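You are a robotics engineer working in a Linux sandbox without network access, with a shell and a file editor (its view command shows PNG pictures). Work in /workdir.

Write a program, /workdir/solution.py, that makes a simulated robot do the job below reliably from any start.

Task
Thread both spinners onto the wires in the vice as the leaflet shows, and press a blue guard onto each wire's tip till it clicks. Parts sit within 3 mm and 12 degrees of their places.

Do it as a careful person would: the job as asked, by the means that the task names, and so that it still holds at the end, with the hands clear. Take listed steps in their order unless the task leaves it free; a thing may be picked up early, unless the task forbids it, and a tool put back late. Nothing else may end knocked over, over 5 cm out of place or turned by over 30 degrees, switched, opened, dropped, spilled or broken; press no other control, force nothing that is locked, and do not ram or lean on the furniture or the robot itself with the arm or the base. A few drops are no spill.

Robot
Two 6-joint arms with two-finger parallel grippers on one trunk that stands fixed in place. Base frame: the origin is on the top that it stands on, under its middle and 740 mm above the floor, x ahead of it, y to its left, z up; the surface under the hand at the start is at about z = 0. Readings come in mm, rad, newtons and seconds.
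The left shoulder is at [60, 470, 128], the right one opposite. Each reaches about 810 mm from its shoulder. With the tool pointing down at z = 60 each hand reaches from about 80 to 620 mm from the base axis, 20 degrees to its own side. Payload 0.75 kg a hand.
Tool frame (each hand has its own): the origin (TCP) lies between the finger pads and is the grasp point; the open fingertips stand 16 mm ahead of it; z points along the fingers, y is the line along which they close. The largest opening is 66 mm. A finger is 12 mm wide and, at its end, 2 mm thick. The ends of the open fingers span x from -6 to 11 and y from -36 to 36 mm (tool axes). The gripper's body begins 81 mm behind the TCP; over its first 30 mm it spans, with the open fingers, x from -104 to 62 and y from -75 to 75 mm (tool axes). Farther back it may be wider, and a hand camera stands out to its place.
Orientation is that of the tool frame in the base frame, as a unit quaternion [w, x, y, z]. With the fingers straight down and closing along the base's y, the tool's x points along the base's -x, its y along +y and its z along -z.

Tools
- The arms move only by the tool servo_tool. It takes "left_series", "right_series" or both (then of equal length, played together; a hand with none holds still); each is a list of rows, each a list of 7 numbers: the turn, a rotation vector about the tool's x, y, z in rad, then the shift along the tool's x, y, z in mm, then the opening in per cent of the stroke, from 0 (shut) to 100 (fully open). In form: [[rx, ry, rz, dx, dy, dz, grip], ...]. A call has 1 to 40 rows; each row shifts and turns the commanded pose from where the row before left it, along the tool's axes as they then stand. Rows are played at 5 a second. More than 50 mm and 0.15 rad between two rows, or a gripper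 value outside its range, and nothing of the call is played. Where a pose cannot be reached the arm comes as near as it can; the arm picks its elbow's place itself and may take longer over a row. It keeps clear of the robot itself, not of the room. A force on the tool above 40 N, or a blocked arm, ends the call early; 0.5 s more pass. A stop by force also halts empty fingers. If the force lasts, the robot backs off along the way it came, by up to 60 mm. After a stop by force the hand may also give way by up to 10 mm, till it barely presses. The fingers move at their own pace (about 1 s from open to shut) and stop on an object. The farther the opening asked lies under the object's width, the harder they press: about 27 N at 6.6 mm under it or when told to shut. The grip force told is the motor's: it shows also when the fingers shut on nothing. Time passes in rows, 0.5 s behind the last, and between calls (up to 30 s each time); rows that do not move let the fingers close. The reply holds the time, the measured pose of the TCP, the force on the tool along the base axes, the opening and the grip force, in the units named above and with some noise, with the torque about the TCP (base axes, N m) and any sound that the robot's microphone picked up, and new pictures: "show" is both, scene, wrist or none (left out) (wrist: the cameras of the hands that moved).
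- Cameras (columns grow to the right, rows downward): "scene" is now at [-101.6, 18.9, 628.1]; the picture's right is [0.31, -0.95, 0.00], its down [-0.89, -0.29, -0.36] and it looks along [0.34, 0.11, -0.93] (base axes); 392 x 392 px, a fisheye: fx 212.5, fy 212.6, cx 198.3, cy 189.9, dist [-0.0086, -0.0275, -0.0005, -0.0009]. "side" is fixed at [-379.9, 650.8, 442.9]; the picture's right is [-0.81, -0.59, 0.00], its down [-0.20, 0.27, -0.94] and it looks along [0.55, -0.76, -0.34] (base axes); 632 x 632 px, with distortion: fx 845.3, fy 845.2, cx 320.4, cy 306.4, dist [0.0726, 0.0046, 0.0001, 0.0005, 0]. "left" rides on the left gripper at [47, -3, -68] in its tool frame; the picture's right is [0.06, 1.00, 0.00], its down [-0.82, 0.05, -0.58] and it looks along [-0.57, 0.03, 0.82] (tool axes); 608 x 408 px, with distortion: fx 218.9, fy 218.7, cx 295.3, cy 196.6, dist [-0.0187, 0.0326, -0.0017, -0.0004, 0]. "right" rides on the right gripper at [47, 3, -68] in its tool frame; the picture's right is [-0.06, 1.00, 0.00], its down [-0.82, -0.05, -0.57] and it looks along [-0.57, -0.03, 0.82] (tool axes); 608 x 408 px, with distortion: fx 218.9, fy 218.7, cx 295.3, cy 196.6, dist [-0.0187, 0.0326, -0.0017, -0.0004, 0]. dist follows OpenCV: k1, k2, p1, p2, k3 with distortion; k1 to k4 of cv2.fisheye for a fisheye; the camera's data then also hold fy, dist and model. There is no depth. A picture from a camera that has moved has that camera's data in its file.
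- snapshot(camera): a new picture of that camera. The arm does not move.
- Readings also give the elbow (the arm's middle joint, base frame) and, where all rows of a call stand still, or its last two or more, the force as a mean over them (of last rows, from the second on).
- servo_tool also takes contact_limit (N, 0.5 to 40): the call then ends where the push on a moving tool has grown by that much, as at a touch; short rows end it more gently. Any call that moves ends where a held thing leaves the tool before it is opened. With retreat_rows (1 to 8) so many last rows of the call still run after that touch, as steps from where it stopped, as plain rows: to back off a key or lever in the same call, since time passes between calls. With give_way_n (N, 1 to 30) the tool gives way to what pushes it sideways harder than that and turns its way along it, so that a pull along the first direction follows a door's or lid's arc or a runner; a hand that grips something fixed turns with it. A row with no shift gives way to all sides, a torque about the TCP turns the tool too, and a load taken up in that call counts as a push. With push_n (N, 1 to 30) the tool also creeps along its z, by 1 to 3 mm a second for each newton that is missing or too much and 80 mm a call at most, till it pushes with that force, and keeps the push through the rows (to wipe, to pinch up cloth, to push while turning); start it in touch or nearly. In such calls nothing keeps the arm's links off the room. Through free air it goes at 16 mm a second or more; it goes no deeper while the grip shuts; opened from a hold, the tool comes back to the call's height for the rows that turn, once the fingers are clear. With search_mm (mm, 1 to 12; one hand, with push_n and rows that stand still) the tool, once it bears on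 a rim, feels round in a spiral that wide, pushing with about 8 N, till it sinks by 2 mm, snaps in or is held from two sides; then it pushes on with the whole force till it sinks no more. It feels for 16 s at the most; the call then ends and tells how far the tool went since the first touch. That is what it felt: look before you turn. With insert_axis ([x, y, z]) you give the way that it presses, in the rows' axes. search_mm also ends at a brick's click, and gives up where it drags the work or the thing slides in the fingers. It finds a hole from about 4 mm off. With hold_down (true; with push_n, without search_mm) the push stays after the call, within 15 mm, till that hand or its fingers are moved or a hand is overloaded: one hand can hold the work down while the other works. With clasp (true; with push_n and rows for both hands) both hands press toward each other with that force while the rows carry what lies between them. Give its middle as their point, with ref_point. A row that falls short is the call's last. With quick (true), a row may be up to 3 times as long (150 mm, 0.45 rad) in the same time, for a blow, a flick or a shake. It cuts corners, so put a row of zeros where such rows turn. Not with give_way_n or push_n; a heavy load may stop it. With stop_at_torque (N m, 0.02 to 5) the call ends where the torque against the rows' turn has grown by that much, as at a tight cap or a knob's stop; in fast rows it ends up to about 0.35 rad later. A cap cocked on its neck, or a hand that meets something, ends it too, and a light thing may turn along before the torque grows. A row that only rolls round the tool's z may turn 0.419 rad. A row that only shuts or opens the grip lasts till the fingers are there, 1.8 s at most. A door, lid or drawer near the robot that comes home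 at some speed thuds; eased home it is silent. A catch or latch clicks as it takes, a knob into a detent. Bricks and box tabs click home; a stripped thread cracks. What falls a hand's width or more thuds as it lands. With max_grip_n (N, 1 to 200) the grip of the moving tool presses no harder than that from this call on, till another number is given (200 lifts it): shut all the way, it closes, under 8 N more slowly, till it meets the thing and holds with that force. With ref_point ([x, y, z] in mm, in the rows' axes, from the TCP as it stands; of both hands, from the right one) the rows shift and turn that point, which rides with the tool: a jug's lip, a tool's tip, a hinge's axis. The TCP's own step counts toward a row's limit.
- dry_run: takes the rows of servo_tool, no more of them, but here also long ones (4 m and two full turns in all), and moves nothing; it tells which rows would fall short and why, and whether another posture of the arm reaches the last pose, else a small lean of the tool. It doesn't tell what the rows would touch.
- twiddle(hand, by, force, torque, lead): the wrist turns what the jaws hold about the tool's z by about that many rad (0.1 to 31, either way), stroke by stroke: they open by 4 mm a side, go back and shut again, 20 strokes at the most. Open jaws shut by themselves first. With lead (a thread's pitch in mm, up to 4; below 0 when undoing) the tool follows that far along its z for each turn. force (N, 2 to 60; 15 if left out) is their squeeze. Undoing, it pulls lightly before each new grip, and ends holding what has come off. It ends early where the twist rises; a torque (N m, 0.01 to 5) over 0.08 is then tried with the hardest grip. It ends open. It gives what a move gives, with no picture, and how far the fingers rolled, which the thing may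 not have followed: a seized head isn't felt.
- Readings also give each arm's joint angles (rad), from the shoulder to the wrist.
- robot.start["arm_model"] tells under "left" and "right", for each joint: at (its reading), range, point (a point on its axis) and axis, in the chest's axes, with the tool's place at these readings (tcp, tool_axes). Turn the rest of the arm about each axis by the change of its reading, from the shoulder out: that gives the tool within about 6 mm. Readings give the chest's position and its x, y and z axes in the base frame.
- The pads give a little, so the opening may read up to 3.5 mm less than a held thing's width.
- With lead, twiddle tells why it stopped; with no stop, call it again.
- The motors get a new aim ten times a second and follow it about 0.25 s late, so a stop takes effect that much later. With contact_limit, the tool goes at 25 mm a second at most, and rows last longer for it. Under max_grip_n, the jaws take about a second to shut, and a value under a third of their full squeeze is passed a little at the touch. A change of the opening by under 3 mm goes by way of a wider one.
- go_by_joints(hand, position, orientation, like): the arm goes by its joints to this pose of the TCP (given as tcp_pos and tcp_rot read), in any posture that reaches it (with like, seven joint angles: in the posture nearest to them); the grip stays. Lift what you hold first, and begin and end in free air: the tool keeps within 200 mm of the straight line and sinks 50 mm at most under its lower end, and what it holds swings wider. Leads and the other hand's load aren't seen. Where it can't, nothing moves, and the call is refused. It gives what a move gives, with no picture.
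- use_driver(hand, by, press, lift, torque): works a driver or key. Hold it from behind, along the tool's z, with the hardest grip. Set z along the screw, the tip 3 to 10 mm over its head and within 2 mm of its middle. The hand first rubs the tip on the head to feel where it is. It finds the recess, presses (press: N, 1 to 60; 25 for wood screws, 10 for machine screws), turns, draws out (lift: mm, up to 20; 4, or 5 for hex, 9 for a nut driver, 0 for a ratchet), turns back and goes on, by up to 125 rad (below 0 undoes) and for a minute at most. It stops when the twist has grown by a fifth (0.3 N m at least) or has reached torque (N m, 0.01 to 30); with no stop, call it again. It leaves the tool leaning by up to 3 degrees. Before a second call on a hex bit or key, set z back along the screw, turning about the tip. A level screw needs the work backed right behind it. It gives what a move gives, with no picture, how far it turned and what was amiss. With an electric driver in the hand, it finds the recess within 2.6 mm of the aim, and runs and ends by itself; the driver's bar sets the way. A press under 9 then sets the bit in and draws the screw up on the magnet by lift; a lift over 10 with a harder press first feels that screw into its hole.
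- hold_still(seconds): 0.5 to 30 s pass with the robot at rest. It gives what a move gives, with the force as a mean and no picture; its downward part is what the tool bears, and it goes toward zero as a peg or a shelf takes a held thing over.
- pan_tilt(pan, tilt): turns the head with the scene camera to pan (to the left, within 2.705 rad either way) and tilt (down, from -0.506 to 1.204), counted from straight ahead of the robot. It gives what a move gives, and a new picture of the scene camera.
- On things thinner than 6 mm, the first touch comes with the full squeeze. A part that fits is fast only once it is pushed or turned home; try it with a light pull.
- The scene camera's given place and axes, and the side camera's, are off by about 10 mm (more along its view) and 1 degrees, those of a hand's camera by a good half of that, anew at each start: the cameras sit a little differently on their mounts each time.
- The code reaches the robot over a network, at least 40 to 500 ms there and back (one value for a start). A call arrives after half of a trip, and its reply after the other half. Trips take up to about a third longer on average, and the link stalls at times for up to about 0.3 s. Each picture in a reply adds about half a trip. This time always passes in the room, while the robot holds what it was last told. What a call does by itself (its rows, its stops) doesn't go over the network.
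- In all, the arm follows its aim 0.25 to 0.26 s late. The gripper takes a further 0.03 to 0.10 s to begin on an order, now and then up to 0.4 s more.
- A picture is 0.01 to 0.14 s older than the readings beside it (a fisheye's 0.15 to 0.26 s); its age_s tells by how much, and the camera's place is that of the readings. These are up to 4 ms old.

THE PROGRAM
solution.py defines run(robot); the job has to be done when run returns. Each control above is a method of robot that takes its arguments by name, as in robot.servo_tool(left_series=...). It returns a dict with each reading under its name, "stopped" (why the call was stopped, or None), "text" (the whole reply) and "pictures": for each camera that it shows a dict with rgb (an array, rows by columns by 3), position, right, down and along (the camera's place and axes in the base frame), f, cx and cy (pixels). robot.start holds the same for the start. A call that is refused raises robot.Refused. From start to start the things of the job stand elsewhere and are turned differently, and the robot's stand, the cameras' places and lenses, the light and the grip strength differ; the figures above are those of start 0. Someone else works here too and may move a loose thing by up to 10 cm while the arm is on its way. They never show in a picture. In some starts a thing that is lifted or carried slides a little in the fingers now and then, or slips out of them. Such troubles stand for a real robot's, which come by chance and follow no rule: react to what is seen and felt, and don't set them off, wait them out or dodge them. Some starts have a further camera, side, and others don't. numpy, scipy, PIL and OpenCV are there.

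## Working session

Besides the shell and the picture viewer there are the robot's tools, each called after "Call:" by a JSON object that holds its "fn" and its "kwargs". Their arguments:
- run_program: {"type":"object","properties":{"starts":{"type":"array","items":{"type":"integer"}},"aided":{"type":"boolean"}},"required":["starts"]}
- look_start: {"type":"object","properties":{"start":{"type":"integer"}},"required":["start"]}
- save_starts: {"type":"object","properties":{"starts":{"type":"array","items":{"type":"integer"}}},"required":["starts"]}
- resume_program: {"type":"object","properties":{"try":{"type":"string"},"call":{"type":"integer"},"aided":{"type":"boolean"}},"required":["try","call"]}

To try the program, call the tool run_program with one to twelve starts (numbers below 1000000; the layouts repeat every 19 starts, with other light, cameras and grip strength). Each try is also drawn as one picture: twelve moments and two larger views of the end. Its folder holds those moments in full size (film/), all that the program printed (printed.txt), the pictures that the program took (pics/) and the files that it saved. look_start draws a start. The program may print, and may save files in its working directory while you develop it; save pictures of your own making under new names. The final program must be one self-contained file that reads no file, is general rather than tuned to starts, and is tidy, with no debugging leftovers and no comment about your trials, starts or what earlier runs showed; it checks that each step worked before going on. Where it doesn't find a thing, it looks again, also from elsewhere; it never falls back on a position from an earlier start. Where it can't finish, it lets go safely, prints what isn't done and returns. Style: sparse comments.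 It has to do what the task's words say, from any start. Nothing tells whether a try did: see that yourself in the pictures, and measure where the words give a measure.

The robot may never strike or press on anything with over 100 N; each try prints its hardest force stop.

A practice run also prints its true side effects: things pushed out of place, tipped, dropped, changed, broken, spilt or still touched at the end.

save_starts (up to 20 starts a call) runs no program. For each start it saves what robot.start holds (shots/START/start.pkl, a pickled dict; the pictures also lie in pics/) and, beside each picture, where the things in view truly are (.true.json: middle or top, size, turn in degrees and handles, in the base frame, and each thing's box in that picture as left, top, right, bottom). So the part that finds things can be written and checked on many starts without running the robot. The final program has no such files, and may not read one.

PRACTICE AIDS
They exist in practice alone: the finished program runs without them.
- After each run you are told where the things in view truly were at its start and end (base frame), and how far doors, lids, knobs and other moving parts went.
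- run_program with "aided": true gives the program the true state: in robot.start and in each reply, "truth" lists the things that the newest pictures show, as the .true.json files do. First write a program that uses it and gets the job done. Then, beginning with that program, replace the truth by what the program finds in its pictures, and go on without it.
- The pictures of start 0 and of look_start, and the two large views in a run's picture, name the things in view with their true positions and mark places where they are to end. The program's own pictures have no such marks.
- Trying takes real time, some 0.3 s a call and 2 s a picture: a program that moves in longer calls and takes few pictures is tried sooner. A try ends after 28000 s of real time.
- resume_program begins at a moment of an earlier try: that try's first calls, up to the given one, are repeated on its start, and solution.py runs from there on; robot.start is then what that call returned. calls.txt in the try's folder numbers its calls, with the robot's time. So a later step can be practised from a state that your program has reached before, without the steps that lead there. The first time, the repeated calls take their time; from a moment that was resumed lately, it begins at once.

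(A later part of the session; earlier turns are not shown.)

View /workdir/runs/002_start1/pics/000_scene.png

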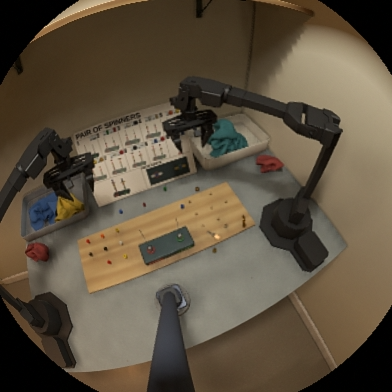

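View /workdir/runs/002_start1/pics/000_side.png

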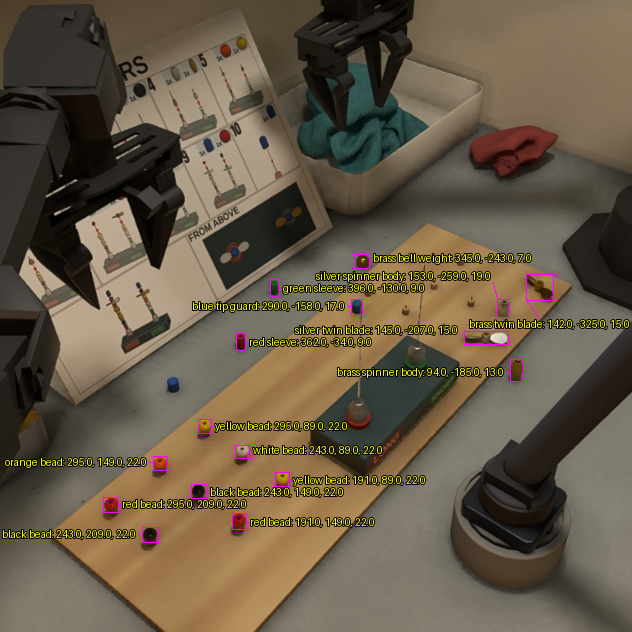

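```bash
cd /workdir; python3 -c "
import pickle, json
for i in range(19):
    s=pickle.load(open(f'shots/{i}/start.pkl','rb'))
    t=json.load(open(f'shots/{i}/pics/000_scene.true.json'))['things']
    names=set()
    allt={}
    for c in ['scene','right','left','side']:
        try:
            for th in json.load(open(f'shots/{i}/pics/000_{c}.true.json'))['things']:
                allt[(th['name'],tuple(th['centre']))]=th
        except Exception as e: pass
    print('==',i, s['left_tcp_pos'], s['right_tcp_pos'], s['head pan, tilt'], s['chest position'], list(s['pictures']), s['arm_model']['left']['point'][0], s['arm_model']['right']['point'][0])
    for k in sorted(allt):
        th=allt[k]
        print('   ',th['name'],th['centre'],th['size'],'yaw',th['yaw'],'tilt',th['tilt'],th['foot_top_z'], {a:b for a,b in th.items() if a not in ('name','centre','size','yaw','tilt','foot_top_z','box')} or '')
" > /tmp/all.txt; head -c 29000 /tmp/all.txt
```

```text
== 0 [282.0, 310.2, 357.3] [286.4, -9.7, 227.8] [0.314, 1.201] [0.0, 0.1, 128.1] ['scene', 'right', 'left', 'side'] [60.0, 470.0, -48.0] [60.0, -470.0, -48.0]
    black bead [193.0, 149.0, 22.0] [13.0, 13.0, 10.0] yaw -90.0 tilt 0 [17.0, 27.0] 
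    black bead [193.0, 209.0, 22.0] [13.0, 13.0, 10.0] yaw -90.0 tilt 0 [17.0, 27.0] 
    blue tip guard [151.0, 268.0, 8.0] [12.0, 12.0, 16.0] yaw -160.0 tilt 0 [0.0, 16.0] 
    blue tip guard [329.0, 99.0, 8.0] [12.0, 12.0, 16.0] yaw -39.0 tilt 0 [0.0, 16.0] 
    brass bell weight [185.0, -85.0, 16.0] [18.0, 18.0, 13.0] yaw 139.0 tilt 0 [9.0, 22.0] 
    brass twin blade [285.0, -190.0, 6.0] [49.0, 11.0, 12.0] yaw -106.0 tilt 97 [-1.0, 13.0] 
    green sleeve [337.0, -97.0, 9.0] [10.0, 10.0, 18.0] yaw 81.0 tilt 0 [0.0, 18.0] 
    orange bead [245.0, 149.0, 22.0] [13.0, 13.0, 10.0] yaw -90.0 tilt 0 [17.0, 27.0] 
    red bead [141.0, 149.0, 22.0] [13.0, 13.0, 10.0] yaw -90.0 tilt 0 [17.0, 27.0] 
    red bead [245.0, 209.0, 22.0] [13.0, 13.0, 10.0] yaw -90.0 tilt 0 [17.0, 27.0] 
    red sleeve [92.0, 95.0, 18.0] [10.0, 10.0, 18.0] yaw 121.0 tilt 0 [9.0, 27.0] 
    silver spinner body [155.0, -230.0, 19.0] [14.0, 14.0, 20.0] yaw 57.0 tilt 0 [9.0, 29.0] 
    silver twin blade [39.0, -214.0, 6.0] [49.0, 11.0, 12.0] yaw -9.0 tilt 0 [0.0, 12.0] 
    white bead [193.0, 89.0, 22.0] [13.0, 13.0, 10.0] yaw -90.0 tilt 0 [17.0, 27.0] 
    yellow bead [141.0, 89.0, 22.0] [13.0, 13.0, 10.0] yaw -90.0 tilt 0 [17.0, 27.0] 
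    yellow bead [245.0, 89.0, 22.0] [13.0, 13.0, 10.0] yaw -90.0 tilt 0 [17.0, 27.0] 
== 1 [329.9, 124.8, 229.1] [348.6, -229.6, 229.9] [-0.438, 0.955] [-0.1, -0.1, 128.1] ['scene', 'right', 'left', 'side'] [60.0, 470.0, -48.0] [60.0, -470.0, -48.0]
    black bead [243.0, 149.0, 22.0] [13.0, 13.0, 10.0] yaw -90.0 tilt 0 [17.0, 27.0] 
    black bead [243.0, 209.0, 22.0] [13.0, 13.0, 10.0] yaw -90.0 tilt 0 [17.0, 27.0] 
    blue tip guard [290.0, -158.0, 17.0] [12.0, 12.0, 16.0] yaw 85.0 tilt 0 [9.0, 25.0] 
    brass bell weight [345.0, -243.0, 7.0] [18.0, 18.0, 13.0] yaw 166.0 tilt 0 [0.0, 13.0] 
    brass spinner body [94.0, -185.0, 13.0] [14.0, 14.0, 26.0] yaw 148.0 tilt 0 [0.0, 26.0] 
    brass twin blade [142.0, -325.0, 15.0] [49.0, 11.0, 12.0] yaw 152.0 tilt 0 [9.0, 21.0] 
    green sleeve [396.0, -130.0, 9.0] [10.0, 10.0, 18.0] yaw 96.0 tilt 0 [0.0, 18.0] 
    orange bead [295.0, 149.0, 22.0] [13.0, 13.0, 10.0] yaw -90.0 tilt 0 [17.0, 27.0] 
    red bead [191.0, 149.0, 22.0] [13.0, 13.0, 10.0] yaw -90.0 tilt 0 [17.0, 27.0] 
    red bead [295.0, 209.0, 22.0] [13.0, 13.0, 10.0] yaw -90.0 tilt 0 [17.0, 27.0] 
    red sleeve [362.0, -34.0, 9.0] [10.0, 10.0, 18.0] yaw 34.0 tilt 0 [0.0, 18.0] 
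    silver spinner body [153.0, -259.0, 19.0] [14.0, 14.0, 20.0] yaw 54.0 tilt 0 [9.0, 29.0] 
    silver twin blade [145.0, -207.0, 15.0] [49.0, 11.0, 12.0] yaw 34.0 tilt 0 [9.0, 21.0] 
    white bead [243.0, 89.0, 22.0] [13.0, 13.0, 10.0] yaw -90.0 tilt 0 [17.0, 27.0] 
    yellow bead [191.0, 89.0, 22.0] [13.0, 13.0, 10.0] yaw -90.0 tilt 0 [17.0, 27.0] 
    yellow bead [295.0, 89.0, 22.0] [13.0, 13.0, 10.0] yaw -90.0 tilt 0 [17.0, 27.0] 
== 2 [350.1, 40.7, 227.5] [327.8, -260.4, 286.4] [0.204, 1.201] [-0.1, 0.1, 128.0] ['scene', 'right', 'left', 'side'] [60.0, 470.0, -48.0] [60.0, -470.0, -48.0]
    black bead [243.0, 149.0, 22.0] [13.0, 13.0, 10.0] yaw -90.0 tilt 0 [17.0, 27.0] 
    black bead [243.0, 209.0, 22.0] [13.0, 13.0, 10.0] yaw -90.0 tilt 0 [17.0, 27.0] 
    blue tip guard [265.0, -111.0, 17.0] [12.0, 12.0, 16.0] yaw 51.0 tilt 0 [9.0, 25.0] 
    brass bell weight [254.0, -160.0, 16.0] [18.0, 18.0, 13.0] yaw -32.0 tilt 0 [9.0, 22.0] 
    brass spinner body [282.0, -242.0, 22.0] [14.0, 14.0, 26.0] yaw -125.0 tilt 0 [9.0, 35.0] 
    brass twin blade [315.0, -306.0, 15.0] [49.0, 11.0, 12.0] yaw -164.0 tilt 0 [9.0, 21.0] 
    green sleeve [332.0, -269.0, 9.0] [10.0, 10.0, 18.0] yaw -63.0 tilt 0 [0.0, 18.0] 
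    orange bead [295.0, 149.0, 22.0] [13.0, 13.0, 10.0] yaw -90.0 tilt 0 [17.0, 27.0] 
    red bead [191.0, 149.0, 22.0] [13.0, 13.0, 10.0] yaw -90.0 tilt 0 [17.0, 27.0] 
    red bead [295.0, 209.0, 22.0] [13.0, 13.0, 10.0] yaw -90.0 tilt 0 [17.0, 27.0] 
    red sleeve [186.0, -241.0, 18.0] [10.0, 10.0, 18.0] yaw 31.0 tilt 0 [9.0, 27.0] 
    silver spinner body [126.0, -308.0, 19.0] [14.0, 14.0, 20.0] yaw -50.0 tilt 0 [9.0, 29.0] 
    silver twin blade [183.0, -336.0, 15.0] [49.0, 11.0, 12.0] yaw 134.0 tilt 0 [9.0, 21.0] 
    white bead [243.0, 89.0, 22.0] [13.0, 13.0, 10.0] yaw -90.0 tilt 0 [17.0, 27.0] 
    yellow bead [191.0, 89.0, 22.0] [13.0, 13.0, 10.0] yaw -90.0 tilt 0 [17.0, 27.0] 
    yellow bead [295.0, 89.0, 22.0] [13.0, 13.0, 10.0] yaw -90.0 tilt 0 [17.0, 27.0] 
== 3 [319.6, 149.8, 229.2] [324.5, -136.1, 229.2] [-0.035, 1.054] [-0.1, 0.0, 128.0] ['scene', 'right', 'left', 'side'] [60.0, 470.0, -48.0] [60.0, -470.0, -48.0]
    black bead [243.0, 149.0, 22.0] [13.0, 13.0, 10.0] yaw -90.0 tilt 0 [17.0, 27.0] 
    black bead [243.0, 209.0, 22.0] [13.0, 13.0, 10.0] yaw -90.0 tilt 0 [17.0, 27.0] 
    blue tip guard [340.0, -49.0, 8.0] [12.0, 12.0, 16.0] yaw 159.0 tilt 0 [0.0, 16.0] 
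    brass bell weight [73.0, -68.0, 7.0] [18.0, 18.0, 13.0] yaw 166.0 tilt 116 [-6.0, 21.0] 
    brass spinner body [162.0, 120.0, 22.0] [14.0, 14.0, 26.0] yaw -87.0 tilt 0 [9.0, 35.0] 
    brass twin blade [377.0, -219.0, 6.0] [49.0, 11.0, 12.0] yaw -39.0 tilt 0 [0.0, 12.0] 
    green sleeve [225.0, -47.0, 18.0] [10.0, 10.0, 18.0] yaw -166.0 tilt 0 [9.0, 27.0] 
    orange bead [295.0, 149.0, 22.0] [13.0, 13.0, 10.0] yaw -90.0 tilt 0 [17.0, 27.0] 
    red bead [191.0, 149.0, 22.0] [13.0, 13.0, 10.0] yaw -90.0 tilt 0 [17.0, 27.0] 
    red bead [295.0, 209.0, 22.0] [13.0, 13.0, 10.0] yaw -90.0 tilt 0 [17.0, 27.0] 
    red sleeve [139.0, 59.0, 18.0] [10.0, 10.0, 18.0] yaw -51.0 tilt 0 [9.0, 27.0] 
    silver spinner body [310.0, -94.0, 19.0] [14.0, 14.0, 20.0] yaw -75.0 tilt 0 [9.0, 29.0] 
    silver twin blade [143.0, -296.0, 15.0] [49.0, 11.0, 12.0] yaw 107.0 tilt 0 [9.0, 21.0] 
    white bead [243.0, 89.0, 22.0] [13.0, 13.0, 10.0] yaw -90.0 tilt 0 [17.0, 27.0] 
    yellow bead [191.0, 89.0, 22.0] [13.0, 13.0, 10.0] yaw -90.0 tilt 0 [17.0, 27.0] 
    yellow bead [295.0, 89.0, 22.0] [13.0, 13.0, 10.0] yaw -90.0 tilt 0 [17.0, 27.0] 
== 4 [348.1, 54.5, 227.8] [355.1, -219.8, 229.8] [0.26, 1.201] [-0.1, -0.0, 127.9] ['scene', 'right', 'left', 'side'] [60.0, 470.0, -48.0] [60.0, -470.0, -48.0]
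    black bead [243.0, 149.0, 22.0] [13.0, 13.0, 10.0] yaw -90.0 tilt 0 [17.0, 27.0] 
    black bead [243.0, 209.0, 22.0] [13.0, 13.0, 10.0] yaw -90.0 tilt 0 [17.0, 27.0] 
    blue tip guard [351.0, -85.0, 8.0] [12.0, 12.0, 16.0] yaw 158.0 tilt 0 [0.0, 16.0] 
    brass bell weight [135.0, -183.0, 16.0] [18.0, 18.0, 13.0] yaw -160.0 tilt 0 [9.0, 22.0] 
    brass spinner body [255.0, -339.0, 22.0] [14.0, 14.0, 26.0] yaw 124.0 tilt 0 [9.0, 35.0] 
    brass twin blade [256.0, -235.0, 15.0] [49.0, 11.0, 12.0] yaw 129.0 tilt 97 [8.0, 22.0] 
    green sleeve [94.0, -99.0, 9.0] [10.0, 10.0, 18.0] yaw 122.0 tilt 0 [0.0, 18.0] 
    orange bead [295.0, 149.0, 22.0] [13.0, 13.0, 10.0] yaw -90.0 tilt 0 [17.0, 27.0] 
    red bead [191.0, 149.0, 22.0] [13.0, 13.0, 10.0] yaw -90.0 tilt 0 [17.0, 27.0] 
    red bead [295.0, 209.0, 22.0] [13.0, 13.0, 10.0] yaw -90.0 tilt 0 [17.0, 27.0] 
    red sleeve [343.0, -227.0, 9.0] [10.0, 10.0, 18.0] yaw 168.0 tilt 0 [0.0, 18.0] 
    silver spinner body [323.0, 26.0, 19.0] [14.0, 14.0, 20.0] yaw -33.0 tilt 0 [9.0, 29.0] 
    silver twin blade [186.0, -351.0, 15.0] [49.0, 11.0, 12.0] yaw -97.0 tilt 0 [9.0, 21.0] 
    white bead [243.0, 89.0, 22.0] [13.0, 13.0, 10.0] yaw -90.0 tilt 0 [17.0, 27.0] 
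    yellow bead [191.0, 89.0, 22.0] [13.0, 13.0, 10.0] yaw -90.0 tilt 0 [17.0, 27.0] 
    yellow bead [295.0, 89.0, 22.0] [13.0, 13.0, 10.0] yaw -90.0 tilt 0 [17.0, 27.0] 
== 5 [335.5, 108.2, 228.7] [309.5, -168.8, 229.7] [-0.456, 0.625] [0.3, 0.2, 128.0] ['scene', 'right', 'left', 'side'] [60.0, 470.0, -48.0] [60.0, -470.0, -48.0]
    black bead [293.0, 149.0, 22.0] [13.0, 13.0, 10.0] yaw -90.0 tilt 0 [17.0, 27.0] 
    black bead [293.0, 209.0, 22.0] [13.0, 13.0, 10.0] yaw -90.0 tilt 0 [17.0, 27.0] 
    blue tip guard [422.0, 88.0, 8.0] [12.0, 12.0, 16.0] yaw -126.0 tilt 0 [0.0, 16.0] 
    brass bell weight [325.0, -267.0, 16.0] [18.0, 18.0, 13.0] yaw 151.0 tilt 0 [9.0, 22.0] 
    brass spinner body [187.0, -296.0, 22.0] [14.0, 14.0, 26.0] yaw -20.0 tilt 0 [9.0, 35.0] 
    brass twin blade [429.0, -190.0, 6.0] [49.0, 11.0, 12.0] yaw -56.0 tilt 0 [0.0, 12.0] 
    green sleeve [215.0, -311.0, 18.0] [10.0, 10.0, 18.0] yaw 14.0 tilt 0 [9.0, 27.0] 
    orange bead [345.0, 149.0, 22.0] [13.0, 13.0, 10.0] yaw -90.0 tilt 0 [17.0, 27.0] 
    red bead [241.0, 149.0, 22.0] [13.0, 13.0, 10.0] yaw -90.0 tilt 0 [17.0, 27.0] 
    red bead [345.0, 209.0, 22.0] [13.0, 13.0, 10.0] yaw -90.0 tilt 0 [17.0, 27.0] 
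    red sleeve [388.0, -174.0, 9.0] [10.0, 10.0, 18.0] yaw 121.0 tilt 0 [0.0, 18.0] 
    silver spinner body [448.0, -259.0, 10.0] [14.0, 14.0, 20.0] yaw -136.0 tilt 0 [0.0, 20.0] 
    silver twin blade [256.0, -232.0, 15.0] [49.0, 11.0, 12.0] yaw 103.0 tilt 0 [9.0, 21.0] 
    white bead [293.0, 89.0, 22.0] [13.0, 13.0, 10.0] yaw -90.0 tilt 0 [17.0, 27.0] 
    yellow bead [241.0, 89.0, 22.0] [13.0, 13.0, 10.0] yaw -90.0 tilt 0 [17.0, 27.0] 
    yellow bead [345.0, 89.0, 22.0] [13.0, 13.0, 10.0] yaw -90.0 tilt 0 [17.0, 27.0] 
== 6 [394.4, 468.8, 201.8] [288.5, -304.0, 331.0] [0.202, 0.981] [-0.0, 0.0, 128.0] ['scene', 'right', 'left', 'side'] [60.0, 470.0, -48.0] [60.0, -470.0, -48.0]
    black bead [243.0, 149.0, 22.0] [13.0, 13.0, 10.0] yaw -90.0 tilt 0 [17.0, 27.0] 
    black bead [243.0, 209.0, 22.0] [13.0, 13.0, 10.0] yaw -90.0 tilt 0 [17.0, 27.0] 
    blue tip guard [147.0, -201.0, 17.0] [12.0, 12.0, 16.0] yaw 132.0 tilt 0 [9.0, 25.0] 
    brass bell weight [340.0, -136.0, 7.0] [18.0, 18.0, 13.0] yaw -153.0 tilt 0 [0.0, 13.0] 
    brass spinner body [314.0, -23.0, 22.0] [14.0, 14.0, 26.0] yaw -11.0 tilt 0 [9.0, 35.0] 
    brass twin blade [391.0, -111.0, 6.0] [49.0, 11.0, 12.0] yaw -67.0 tilt 0 [0.0, 12.0] 
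    green sleeve [391.0, -219.0, 9.0] [10.0, 10.0, 18.0] yaw 127.0 tilt 0 [0.0, 18.0] 
    orange bead [295.0, 149.0, 22.0] [13.0, 13.0, 10.0] yaw -90.0 tilt 0 [17.0, 27.0] 
    red bead [191.0, 149.0, 22.0] [13.0, 13.0, 10.0] yaw -90.0 tilt 0 [17.0, 27.0] 
    red bead [295.0, 209.0, 22.0] [13.0, 13.0, 10.0] yaw -90.0 tilt 0 [17.0, 27.0] 
    red sleeve [323.0, -371.0, 5.0] [10.0, 10.0, 18.0] yaw 34.0 tilt 90 [-2.0, 12.0] 
    silver spinner body [136.0, -235.0, 19.0] [14.0, 14.0, 20.0] yaw 86.0 tilt 0 [9.0, 29.0] 
    silver twin blade [132.0, -303.0, 15.0] [49.0, 11.0, 12.0] yaw 34.0 tilt 0 [9.0, 21.0] 
    white bead [243.0, 89.0, 22.0] [13.0, 13.0, 10.0] yaw -90.0 tilt 0 [17.0, 27.0] 
    yellow bead [191.0, 89.0, 22.0] [13.0, 13.0, 10.0] yaw -90.0 tilt 0 [17.0, 27.0] 
    yellow bead [295.0, 89.0, 22.0] [13.0, 13.0, 10.0] yaw -90.0 tilt 0 [17.0, 27.0] 
== 7 [316.5, 157.8, 229.7] [274.9, -83.8, 259.8] [-0.621, 1.201] [-0.2, -0.1, 128.0] ['scene', 'right', 'left', 'side'] [60.0, 470.0, -48.0] [60.0, -470.0, -48.0]
    black bead [243.0, 149.0, 22.0] [13.0, 13.0, 10.0] yaw -90.0 tilt 0 [17.0, 27.0] 
    black bead [243.0, 209.0, 22.0] [13.0, 13.0, 10.0] yaw -90.0 tilt 0 [17.0, 27.0] 
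    blue tip guard [351.0, 203.0, 8.0] [12.0, 12.0, 16.0] yaw 150.0 tilt 0 [0.0, 16.0] 
    brass bell weight [382.0, -109.0, 7.0] [18.0, 18.0, 13.0] yaw 23.0 tilt 0 [0.0, 13.0] 
    brass spinner body [378.0, -326.0, 13.0] [14.0, 14.0, 26.0] yaw -58.0 tilt 0 [0.0, 26.0] 
    brass twin blade [160.0, -346.0, 15.0] [49.0, 11.0, 12.0] yaw 12.0 tilt 0 [9.0, 21.0] 
    green sleeve [97.0, -25.0, 9.0] [10.0, 10.0, 18.0] yaw 64.0 tilt 0 [0.0, 18.0] 
    orange bead [295.0, 149.0, 22.0] [13.0, 13.0, 10.0] yaw -90.0 tilt 0 [17.0, 27.0] 
    red bead [191.0, 149.0, 22.0] [13.0, 13.0, 10.0] yaw -90.0 tilt 0 [17.0, 27.0] 
    red bead [295.0, 209.0, 22.0] [13.0, 13.0, 10.0] yaw -90.0 tilt 0 [17.0, 27.0] 
    red sleeve [373.0, -22.0, 9.0] [10.0, 10.0, 18.0] yaw -80.0 tilt 0 [0.0, 18.0] 
    silver spinner body [231.0, -19.0, 19.0] [14.0, 14.0, 20.0] yaw 154.0 tilt 0 [9.0, 29.0] 
    silver twin blade [312.0, -131.0, 15.0] [49.0, 11.0, 12.0] yaw -179.0 tilt 0 [9.0, 21.0] 
    white bead [243.0, 89.0, 22.0] [13.0, 13.0, 10.0] yaw -90.0 tilt 0 [17.0, 27.0] 
    yellow bead [191.0, 89.0, 22.0] [13.0, 13.0, 10.0] yaw -90.0 tilt 0 [17.0, 27.0] 
    yellow bead [295.0, 89.0, 22.0] [13.0, 13.0, 10.0] yaw -90.0 tilt 0 [17.0, 27.0] 
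== 8 [298.1, 191.2, 279.6] [348.6, -46.9, 228.2] [-0.023, 0.871] [0.1, -0.1, 128.0] ['scene', 'right', 'left', 'side'] [60.0, 470.0, -48.0] [60.0, -470.0, -48.0]
    black bead [243.0, 149.0, 22.0] [13.0, 13.0, 10.0] yaw -90.0 tilt 0 [17.0, 27.0] 
    black bead [243.0, 209.0, 22.0] [13.0, 13.0, 10.0] yaw -90.0 tilt 0 [17.0, 27.0] 
    blue tip guard [290.0, 37.0, 17.0] [12.0, 12.0, 16.0] yaw 73.0 tilt 0 [9.0, 25.0] 
    brass bell weight [100.0, -42.0, 7.0] [18.0, 18.0, 13.0] yaw 83.0 tilt 0 [0.0, 13.0] 
    brass spinner body [341.0, -383.0, 6.0] [14.0, 14.0, 26.0] yaw -116.0 tilt 85 [-4.0, 17.0] 
    brass twin blade [316.0, -312.0, 15.0] [49.0, 11.0, 12.0] yaw -46.0 tilt 0 [9.0, 21.0] 
    green sleeve [261.0, -57.0, 18.0] [10.0, 10.0, 18.0] yaw 29.0 tilt 0 [9.0, 27.0] 
    orange bead [295.0, 149.0, 22.0] [13.0, 13.0, 10.0] yaw -90.0 tilt 0 [17.0, 27.0] 
    red bead [191.0, 149.0, 22.0] [13.0, 13.0, 10.0] yaw -90.0 tilt 0 [17.0, 27.0] 
    red bead [295.0, 209.0, 22.0] [13.0, 13.0, 10.0] yaw -90.0 tilt 0 [17.0, 27.0] 
    red sleeve [341.0, -45.0, 5.0] [10.0, 10.0, 18.0] yaw 83.0 tilt 90 [-2.0, 12.0] 
    silver spinner body [371.0, -31.0, 10.0] [14.0, 14.0, 20.0] yaw 45.0 tilt 0 [0.0, 20.0] 
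    silver twin blade [349.0, 125.0, 6.0] [49.0, 11.0, 12.0] yaw 50.0 tilt 0 [0.0, 12.0] 
    white bead [243.0, 89.0, 22.0] [13.0, 13.0, 10.0] yaw -90.0 tilt 0 [17.0, 27.0] 
    yellow bead [191.0, 89.0, 22.0] [13.0, 13.0, 10.0] yaw -90.0 tilt 0 [17.0, 27.0] 
    yellow bead [295.0, 89.0, 22.0] [13.0, 13.0, 10.0] yaw -90.0 tilt 0 [17.0, 27.0] 
== 9 [344.3, 75.4, 228.7] [299.3, -188.1, 277.8] [0.138, 0.822] [-0.1, 0.0, 128.1] ['scene', 'right', 'left', 'side'] [60.0, 470.0, -48.0] [60.0, -470.0, -48.0]
    black bead [343.0, 149.0, 22.0] [13.0, 13.0, 10.0] yaw -90.0 tilt 0 [17.0, 27.0] 
    black bead [343.0, 209.0, 22.0] [13.0, 13.0, 10.0] yaw -90.0 tilt 0 [17.0, 27.0] 
    blue tip guard [206.0, -15.0, 6.0] [12.0, 12.0, 16.0] yaw 90.0 tilt 90 [-2.0, 14.0] 
    brass bell weight [295.0, -220.0, 16.0] [18.0, 18.0, 13.0] yaw 176.0 tilt 0 [9.0, 22.0] 
    brass spinner body [439.0, -368.0, 13.0] [14.0, 14.0, 26.0] yaw -53.0 tilt 0 [0.0, 26.0] 
    brass twin blade [456.0, -204.0, 6.0] [49.0, 11.0, 12.0] yaw 94.0 tilt 0 [0.0, 12.0] 
    green sleeve [369.0, -97.0, 18.0] [10.0, 10.0, 18.0] yaw -163.0 tilt 0 [9.0, 27.0] 
    orange bead [395.0, 149.0, 22.0] [13.0, 13.0, 10.0] yaw -90.0 tilt 0 [17.0, 27.0] 
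    red bead [291.0, 149.0, 22.0] [13.0, 13.0, 10.0] yaw -90.0 tilt 0 [17.0, 27.0] 
    red bead [395.0, 209.0, 22.0] [13.0, 13.0, 10.0] yaw -90.0 tilt 0 [17.0, 27.0] 
    red sleeve [191.0, -297.0, 5.0] [10.0, 10.0, 18.0] yaw 68.0 tilt 90 [-2.0, 12.0] 
    silver spinner body [192.0, -79.0, 10.0] [14.0, 14.0, 20.0] yaw 59.0 tilt 0 [0.0, 20.0] 
    silver twin blade [295.0, -359.0, 15.0] [49.0, 11.0, 12.0] yaw -178.0 tilt 0 [9.0, 21.0] 
    white bead [343.0, 89.0, 22.0] [13.0, 13.0, 10.0] yaw -90.0 tilt 0 [17.0, 27.0] 
    yellow bead [291.0, 89.0, 22.0] [13.0, 13.0, 10.0] yaw -90.0 tilt 0 [17.0, 27.0] 
    yellow bead [395.0, 89.0, 22.0] [13.0, 13.0, 10.0] yaw -90.0 tilt 0 [17.0, 27.0] 
== 10 [334.8, 111.9, 228.7] [356.9, -216.3, 230.3] [0.19, 1.201] [0.1, 0.1, 128.1] ['scene', 'right', 'left', 'side'] [60.0, 470.0, -48.0] [60.0, -470.0, -48.0]
    black bead [243.0, 149.0, 22.0] [13.0, 13.0, 10.0] yaw -90.0 tilt 0 [17.0, 27.0] 
    black bead [243.0, 209.0, 22.0] [13.0, 13.0, 10.0] yaw -90.0 tilt 0 [17.0, 27.0] 
    blue tip guard [191.0, -370.0, 8.0] [12.0, 12.0, 16.0] yaw -81.0 tilt 0 [0.0, 16.0] 
    blue tip guard [381.0, -208.0, 8.0] [12.0, 12.0, 16.0] yaw -125.0 tilt 0 [0.0, 16.0] 
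    brass bell weight [259.0, -88.0, 16.0] [18.0, 18.0, 13.0] yaw 108.0 tilt 0 [9.0, 22.0] 
    brass spinner body [266.0, 21.0, 22.0] [14.0, 14.0, 26.0] yaw -82.0 tilt 0 [9.0, 35.0] 
    green sleeve [310.0, -20.0, 18.0] [10.0, 10.0, 18.0] yaw -10.0 tilt 0 [9.0, 27.0] 
    orange bead [295.0, 149.0, 22.0] [13.0, 13.0, 10.0] yaw -90.0 tilt 0 [17.0, 27.0] 
    red bead [191.0, 149.0, 22.0] [13.0, 13.0, 10.0] yaw -90.0 tilt 0 [17.0, 27.0] 
    red bead [295.0, 209.0, 22.0] [13.0, 13.0, 10.0] yaw -90.0 tilt 0 [17.0, 27.0] 
    red sleeve [162.0, -217.0, 18.0] [10.0, 10.0, 18.0] yaw -61.0 tilt 0 [9.0, 27.0] 
    silver spinner body [383.0, 37.0, 10.0] [14.0, 14.0, 20.0] yaw 121.0 tilt 0 [0.0, 20.0] 
    silver twin blade [287.0, 114.0, 15.0] [49.0, 11.0, 12.0] yaw 179.0 tilt 0 [9.0, 21.0] 
    white bead [243.0, 89.0, 22.0] [13.0, 13.0, 10.0] yaw -90.0 tilt 0 [17.0, 27.0] 
    yellow bead [191.0, 89.0, 22.0] [13.0, 13.0, 10.0] yaw -90.0 tilt 0 [17.0, 27.0] 
    yellow bead [295.0, 89.0, 22.0] [13.0, 13.0, 10.0] yaw -90.0 tilt 0 [17.0, 27.0] 
== 11 [346.8, 64.8, 228.4] [304.6, -286.8, 319.9] [-0.572, 0.747] [0.1, -0.1, 128.0] ['scene', 'right', 'left', 'side'] [60.0, 470.0, -48.0] [60.0, -470.0, -48.0]
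    black bead [243.0, 149.0, 22.0] [13.0, 13.0, 10.0] yaw -90.0 tilt 0 [17.0, 27.0] 
    black bead [243.0, 209.0, 22.0] [13.0, 13.0, 10.0] yaw -90.0 tilt 0 [17.0, 27.0] 
    blue tip guard [215.0, -330.0, 17.0] [12.0, 12.0, 16.0] yaw 60.0 tilt 0 [9.0, 25.0] 
    brass bell weight [285.0, -286.0, 16.0] [18.0, 18.0, 13.0] yaw 137.0 tilt 0 [9.0, 22.0] 
    brass spinner body [364.0, 101.0, 13.0] [14.0, 14.0, 26.0] yaw -26.0 tilt 0 [0.0, 26.0] 
    brass twin blade [366.0, -226.0, 6.0] [49.0, 11.0, 12.0] yaw -144.0 tilt 0 [0.0, 12.0] 
    green sleeve [243.0, 18.0, 18.0] [10.0, 10.0, 18.0] yaw 10.0 tilt 0 [9.0, 27.0] 
    orange bead [295.0, 149.0, 22.0] [13.0, 13.0, 10.0] yaw -90.0 tilt 0 [17.0, 27.0] 
    red bead [191.0, 149.0, 22.0] [13.0, 13.0, 10.0] yaw -90.0 tilt 0 [17.0, 27.0] 
    red bead [295.0, 209.0, 22.0] [13.0, 13.0, 10.0] yaw -90.0 tilt 0 [17.0, 27.0] 
    red sleeve [352.0, -118.0, 9.0] [10.0, 10.0, 18.0] yaw -86.0 tilt 0 [0.0, 18.0] 
    silver spinner body [317.0, -334.0, 19.0] [14.0, 14.0, 20.0] yaw 58.0 tilt 0 [9.0, 29.0] 
    silver twin blade [121.0, -273.0, 15.0] [49.0, 11.0, 12.0] yaw 43.0 tilt 0 [9.0, 21.0] 
    white bead [243.0, 89.0, 22.0] [13.0, 13.0, 10.0] yaw -90.0 tilt 0 [17.0, 27.0] 
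    yellow bead [191.0, 89.0, 22.0] [13.0, 13.0, 10.0] yaw -90.0 tilt 0 [17.0, 27.0] 
    yellow bead [295.0, 89.0, 22.0] [13.0, 13.0, 10.0] yaw -90.0 tilt 0 [17.0, 27.0] 
== 12 [288.7, -2.5, 219.2] [309.8, -282.2, 338.2] [-0.419, 1.201] [0.2, 0.1, 128.1] ['scene', 'right', 'left', 'side'] [60.0, 470.0, -48.0] [60.0, -470.0, -48.0]
    black bead [193.0, 149.0, 22.0] [13.0, 13.0, 10.0] yaw -90.0 tilt 0 [17.0, 27.0] 
    black bead [193.0, 209.0, 22.0] [13.0, 13.0, 10.0] yaw -90.0 tilt 0 [17.0, 27.0] 
    blue tip guard [214.0, -11.0, 17.0] [12.0, 12.0, 16.0] yaw 63.0 tilt 0 [9.0, 25.0] 
    blue tip guard [316.0, -222.0, 8.0] [12.0, 12.0, 16.0] yaw -159.0 tilt 0 [0.0, 16.0] 
    brass bell weight [260.0, -161.0, 16.0] [18.0, 18.0, 13.0] yaw -67.0 tilt 0 [9.0, 22.0] 
    brass spinner body [49.0, -237.0, 13.0] [14.0, 14.0, 26.0] yaw -74.0 tilt 0 [0.0, 26.0] 
    brass twin blade [325.0, -36.0, 6.0] [49.0, 11.0, 12.0] yaw -85.0 tilt 0 [0.0, 12.0] 
    orange bead [245.0, 149.0, 22.0] [13.0, 13.0, 10.0] yaw -90.0 tilt 0 [17.0, 27.0] 
    red bead [141.0, 149.0, 22.0] [13.0, 13.0, 10.0] yaw -90.0 tilt 0 [17.0, 27.0] 
    red bead [245.0, 209.0, 22.0] [13.0, 13.0, 10.0] yaw -90.0 tilt 0 [17.0, 27.0] 
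    red sleeve [134.0, -347.0, 18.0] [10.0, 10.0, 18.0] yaw 147.0 tilt 0 [9.0, 27.0] 
    silver spinner body [292.0, 83.0, 6.0] [14.0, 14.0, 20.0] yaw -84.0 tilt 83 [-4.0, 17.0] 
    silver twin blade [271.0, -235.0, 15.0] [49.0, 11.0, 12.0] yaw -132.0 tilt 0 [9.0, 21.0] 
    white bead [193.0, 89.0, 22.0] [13.0, 13.0, 10.0] yaw -90.0 tilt 0 [17.0, 27.0] 
    yellow bead [141.0, 89.0, 22.0] [13.0, 13.0, 10.0] yaw -90.0 tilt 0 [17.0, 27.0] 
    yellow bead [245.0, 89.0, 22.0] [13.0, 13.0, 10.0] yaw -90.0 tilt 0 [17.0, 27.0] 
== 13 [314.9, 161.0, 229.5] [270.3, -99.7, 272.8] [0.031, 1.201] [0.0, -0.2, 128.0] ['scene', 'right', 'left', 'side'] [60.0, 470.0, -48.0] [60.0, -470.0, -48.0]
    black bead [343.0, 149.0, 22.0] [13.0, 13.0, 10.0] yaw -90.0 tilt 0 [17.0, 27.0] 
    black bead [343.0, 209.0, 22.0] [13.0, 13.0, 10.0] yaw -90.0 tilt 0 [17.0, 27.0] 
    blue tip guard [367.0, 283.0, 6.0] [12.0, 12.0, 16.0] yaw 177.0 tilt 90 [-2.0, 14.0] 
    brass bell weight [364.0, -401.0, 8.0] [18.0, 18.0, 13.0] yaw 74.0 tilt 100 [-5.0, 20.0] 
    brass spinner body [412.0, 26.0, 22.0] [14.0, 14.0, 26.0] yaw 66.0 tilt 0 [9.0, 35.0] 
    brass twin blade [475.0, -231.0, 6.0] [49.0, 11.0, 12.0] yaw -106.0 tilt 0 [0.0, 12.0] 
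    green sleeve [264.0, -227.0, 18.0] [10.0, 10.0, 18.0] yaw -79.0 tilt 0 [9.0, 27.0] 
    orange bead [395.0, 149.0, 22.0] [13.0, 13.0, 10.0] yaw -90.0 tilt 0 [17.0, 27.0] 
    red bead [291.0, 149.0, 22.0] [13.0, 13.0, 10.0] yaw -90.0 tilt 0 [17.0, 27.0] 
    red bead [395.0, 209.0, 22.0] [13.0, 13.0, 10.0] yaw -90.0 tilt 0 [17.0, 27.0] 
    red sleeve [220.0, -253.0, 18.0] [10.0, 10.0, 18.0] yaw 144.0 tilt 0 [9.0, 27.0] 
    silver spinner body [412.0, -285.0, 19.0] [14.0, 14.0, 20.0] yaw 131.0 tilt 0 [9.0, 29.0] 
    silver twin blade [318.0, -281.0, 15.0] [49.0, 11.0, 12.0] yaw -157.0 tilt 0 [9.0, 21.0] 
    white bead [343.0, 89.0, 22.0] [13.0, 13.0, 10.0] yaw -90.0 tilt 0 [17.0, 27.0] 
    yellow bead [291.0, 89.0, 22.0] [13.0, 13.0, 10.0] yaw -90.0 tilt 0 [17.0, 27.0] 
    yellow bead [395.0, 89.0, 22.0] [13.0, 13.0, 10.0] yaw -90.0 tilt 0 [17.0, 27.0] 
== 14 [345.4, 71.5, 227.8] [340.8, -241.7, 230.2] [-0.243, 0.883] [0.1, 0.1, 127.9] ['scene', 'right', 'left', 'side'] [60.0, 470.0, -48.0] [60.0, -470.0, -48.0]
    black bead [243.0, 149.0, 22.0] [13.0, 13.0, 10.0] yaw -90.0 tilt 0 [17.0, 27.0] 
    black bead [243.0, 209.0, 22.0] [13.0, 13.0, 10.0] yaw -90.0 tilt 0 [17.0, 27.0] 
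    blue tip guard [99.0, -264.0, 8.0] [12.0, 12.0, 16.0] yaw -135.0 tilt 0 [0.0, 16.0] 
    brass bell weight [368.0, -45.0, 8.0] [18.0, 18.0, 13.0] yaw 108.0 tilt 100 [-5.0, 20.0] 
    brass spinner body [284.0, -332.0, 22.0] [14.0, 14.0, 26.0] yaw 83.0 tilt 0 [9.0, 35.0] 
    brass twin blade [186.0, -205.0, 16.0] [49.0, 11.0, 12.0] yaw -134.0 tilt 25 [6.0, 26.0] 
    green sleeve [232.0, 40.0, 18.0] [10.0, 10.0, 18.0] yaw -148.0 tilt 0 [9.0, 27.0] 
    orange bead [295.0, 149.0, 22.0] [13.0, 13.0, 10.0] yaw -90.0 tilt 0 [17.0, 27.0] 
    red bead [191.0, 149.0, 22.0] [13.0, 13.0, 10.0] yaw -90.0 tilt 0 [17.0, 27.0] 
    red bead [295.0, 209.0, 22.0] [13.0, 13.0, 10.0] yaw -90.0 tilt 0 [17.0, 27.0] 
    red sleeve [204.0, -369.0, 9.0] [10.0, 10.0, 18.0] yaw 65.0 tilt 0 [0.0, 18.0] 
    silver spinner body [348.0, -217.0, 10.0] [14.0, 14.0, 20.0] yaw -12.0 tilt 0 [0.0, 20.0] 
    silver twin blade [342.0, 69.0, 7.0] [49.0, 11.0, 12.0] yaw 143.0 tilt 25 [-6.0, 20.0] 
    white bead [243.0, 89.0, 22.0] [13.0, 13.0, 10.0] yaw -90.0 tilt 0 [17.0, 27.0] 
    yellow bead [191.0, 89.0, 22.0] [13.0, 13.0, 10.0] yaw -90.0 tilt 0 [17.0, 27.0] 
    yellow bead [295.0, 89.0, 22.0] [13.0, 13.0, 10.0] yaw -90.0 tilt 0 [17.0, 27.0] 
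== 15 [344.9, 71.6, 228.1] [318.4, -150.8, 229.2] [-0.068, 1.201] [-0.1, 0.1, 127.9] ['scene', 'right', 'left', 'side'] [60.0, 470.0, -48.0] [60.0, -470.0, -48.0]
    black bead [293.0, 149.0, 22.0] [13.0, 13.0, 10.0] yaw -90.0 tilt 0 [17.0, 27.0] 
    black bead [293.0, 209.0, 22.0] [13.0, 13.0, 10.0] yaw -90.0 tilt 0 [17.0, 27.0] 
    blue tip guard [173.0, 212.0, 17.0] [12.0, 12.0, 16.0] yaw 60.0 tilt 0 [9.0, 25.0] 
    brass bell weight [260.0, -162.0, 16.0] [18.0, 18.0, 13.0] yaw -23.0 tilt 0 [9.0, 22.0] 
    brass spinner body [441.0, -212.0, 13.0] [14.0, 14.0, 26.0] yaw 25.0 tilt 0 [0.0, 26.0] 
    brass twin blade [426.0, -142.0, 6.0] [49.0, 11.0, 12.0] yaw 30.0 tilt 0 [0.0, 12.0] 
    green sleeve [360.0, -67.0, 18.0] [10.0, 10.0, 18.0] yaw 53.0 tilt 0 [9.0, 27.0] 
    orange bead [345.0, 149.0, 22.0] [13.0, 13.0, 10.0] yaw -90.0 tilt 0 [17.0, 27.0] 
    red bead [241.0, 149.0, 22.0] [13.0, 13.0, 10.0] yaw -90.0 tilt 0 [17.0, 27.0] 
    red bead [345.0, 209.0, 22.0] [13.0, 13.0, 10.0] yaw -90.0 tilt 0 [17.0, 27.0] 
    red sleeve [176.0, -318.0, 18.0] [10.0, 10.0, 18.0] yaw 64.0 tilt 0 [9.0, 27.0] 
    silver spinner body [393.0, -73.0, 10.0] [14.0, 14.0, 20.0] yaw -77.0 tilt 0 [0.0, 20.0] 
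    silver twin blade [212.0, -272.0, 15.0] [49.0, 11.0, 12.0] yaw 23.0 tilt 0 [9.0, 21.0] 
    white bead [293.0, 89.0, 22.0] [13.0, 13.0, 10.0] yaw -90.0 tilt 0 [17.0, 27.0] 
    yellow bead [241.0, 89.0, 22.0] [13.0, 13.0, 10.0] yaw -90.0 tilt 0 [17.0, 27.0] 
    yellow bead [345.0, 89.0, 22.0] [13.0, 13.0, 10.0] yaw -90.0 tilt 0 [17.0, 27.0] 
== 16 [302.8, 182.6, 282.7] [265.4, -112.1, 282.6] [-0.312, 0.881] [-0.0, -0.2, 128.0] ['scene', 'right', 'left', 'side'] [60.0, 470.0, -48.0] [60.0, -470.0, -48.0]
    black bead [243.0, 149.0, 22.0] [13.0, 13.0, 10.0] yaw -90.0 tilt 0 [17.0, 27.0] 
    black bead [243.0, 209.0, 22.0] [13.0, 13.0, 10.0] yaw -90.0 tilt 0 [17.0, 27.0] 
    blue tip guard [156.0, 56.0, 17.0] [12.0, 12.0, 16.0] yaw 70.0 tilt 0 [9.0, 25.0] 
    brass bell weight [164.0, -283.0, 16.0] [18.0, 18.0, 13.0] yaw 131.0 tilt 0 [9.0, 22.0] 
    brass spinner body [385.0, -129.0, 13.0] [14.0, 14.0, 26.0] yaw 153.0 tilt 0 [0.0, 26.0] 
    brass twin blade [233.0, -368.0, 8.0] [49.0, 11.0, 12.0] yaw 77.0 tilt 31 [-3.0, 20.0] 
    green sleeve [224.0, -298.0, 18.0] [10.0, 10.0, 18.0] yaw 125.0 tilt 0 [9.0, 27.0] 
    orange bead [295.0, 149.0, 22.0] [13.0, 13.0, 10.0] yaw -90.0 tilt 0 [17.0, 27.0] 
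    red bead [191.0, 149.0, 22.0] [13.0, 13.0, 10.0] yaw -90.0 tilt 0 [17.0, 27.0] 
    red bead [295.0, 209.0, 22.0] [13.0, 13.0, 10.0] yaw -90.0 tilt 0 [17.0, 27.0] 
    red sleeve [259.0, 35.0, 18.0] [10.0, 10.0, 18.0] yaw 121.0 tilt 0 [9.0, 27.0] 
    silver spinner body [376.0, -44.0, 10.0] [14.0, 14.0, 20.0] yaw 171.0 tilt 0 [0.0, 20.0] 
    silver twin blade [321.0, -228.0, 15.0] [49.0, 11.0, 12.0] yaw -130.0 tilt 0 [9.0, 21.0] 
    white bead [243.0, 89.0, 22.0] [13.0, 13.0, 10.0] yaw -90.0 tilt 0 [17.0, 27.0] 
    yellow bead [191.0, 89.0, 22.0] [13.0, 13.0, 10.0] yaw -90.0 tilt 0 [17.0, 27.0] 
    yellow bead [295.0, 89.0, 22.0] [13.0, 13.0, 10.0] yaw -90.0 tilt 0 [17.0, 27.0] 
== 17 [287.2, 16.6, 227.6] [271.2, -227.6, 317.3] [0.223, 1.201] [0.0, -0.1, 128.1] ['scene', 'right', 'left', 'side'] [60.0, 470.0, -48.0] [60.0, -470.0, -48.0]
    black bead [243.0, 149.0, 22.0] [13.0, 13.0, 10.0] yaw -90.0 tilt 0 [17.0, 27.0] 
    black bead [243.0, 209.0, 22.0] [13.0, 13.0, 10.0] yaw -90.0 tilt 0 [17.0, 27.0] 
    blue tip guard [245.0, -149.0, 17.0] [12.0, 12.0, 16.0] yaw -26.0 tilt 0 [9.0, 25.0] 
    brass bell weight [133.0, -166.0, 16.0] [18.0, 18.0, 13.0] yaw 46.0 tilt 0 [9.0, 22.0] 
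    brass spinner body [144.0, 86.0, 22.0] [14.0, 14.0, 26.0] yaw 8.0 tilt 0 [9.0, 35.0] 
    brass twin blade [354.0, 9.0, 6.0] [49.0, 11.0, 12.0] yaw 34.0 tilt 0 [0.0, 12.0] 
    green sleeve [99.0, -267.0, 9.0] [10.0, 10.0, 18.0] yaw 23.0 tilt 0 [0.0, 18.0] 
    orange bead [295.0, 149.0, 22.0] [13.0, 13.0, 10.0] yaw -90.0 tilt 0 [17.0, 27.0] 
    red bead [191.0, 149.0, 22.0] [13.0, 13.0, 10.0] yaw -90.0 tilt 0 [17.0, 27.0] 
    red bead [295.0, 209.0, 22.0] [13.0, 13.0, 10.0] yaw -90.0 tilt 0 [17.0, 27.0] 
    red sleeve [230.0, -385.0, 9.0] [10.0, 10.0, 18.0] yaw -99.0 tilt 0 [0.0, 18.0] 
    silver spinner body [362.0, -318.0, 10.0] [14.0, 14.0, 20.0] yaw -46.0 tilt 0 [0.0, 20.0] 
    silver twin blade [319.0, -126.0, 15.0] [49.0, 11.0, 12.0] yaw 132.0 tilt 0 [9.0, 21.0] 
    white bead [243.0, 89.0, 22.0] [13.0, 13.0, 10.0] yaw -90.0 tilt 0 [17.0, 27.0] 
    yellow bead [191.0, 89.0, 22.0] [13.0, 13.0, 10.0] yaw -90.0 tilt 0 [17.0, 27.0] 
    yellow bead [295.0, 89.0, 22.0] [13.0, 13.0, 10.0] yaw -90.0 tilt 0 [17.0, 27.0] 
== 18 [275.4, 86.4, 275.3] [302.6, -183.2, 288.7] [0.145, 1.194] [0.1, 0.1, 127.9] ['scene', 'right', 'left', 'side'] [60.0, 470.0, -48.0] [60.0, -470.0, -48.0]
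    black bead [243.0, 149.0, 22.0] [13.0, 13.0, 10.0] yaw -90.0 tilt 0 [17.0, 27.0] 
    black bead [243.0, 209.0, 22.0] [13.0, 13.0, 10.0] yaw -90.0 tilt 0 [17.0, 27.0] 
    blue tip guard [367.0, -107.0, 8.0] [12.0, 12.0, 16.0] yaw 152.0 tilt 0 [0.0, 16.0] 
    brass bell weight [372.0, -327.0, 7.0] [18.0, 18.0, 13.0] yaw 124.0 tilt 0 [0.0, 13.0] 
    brass spinner body [363.0, 11.0, 13.0] [14.0, 14.0, 26.0] yaw 134.0 tilt 0 [0.0, 26.0] 
    brass twin blade [190.0, -375.0, 6.0] [49.0, 11.0, 12.0] yaw 156.0 tilt 97 [-1.0, 13.0] 
    green sleeve [290.0, -59.0, 18.0] [10.0,
```

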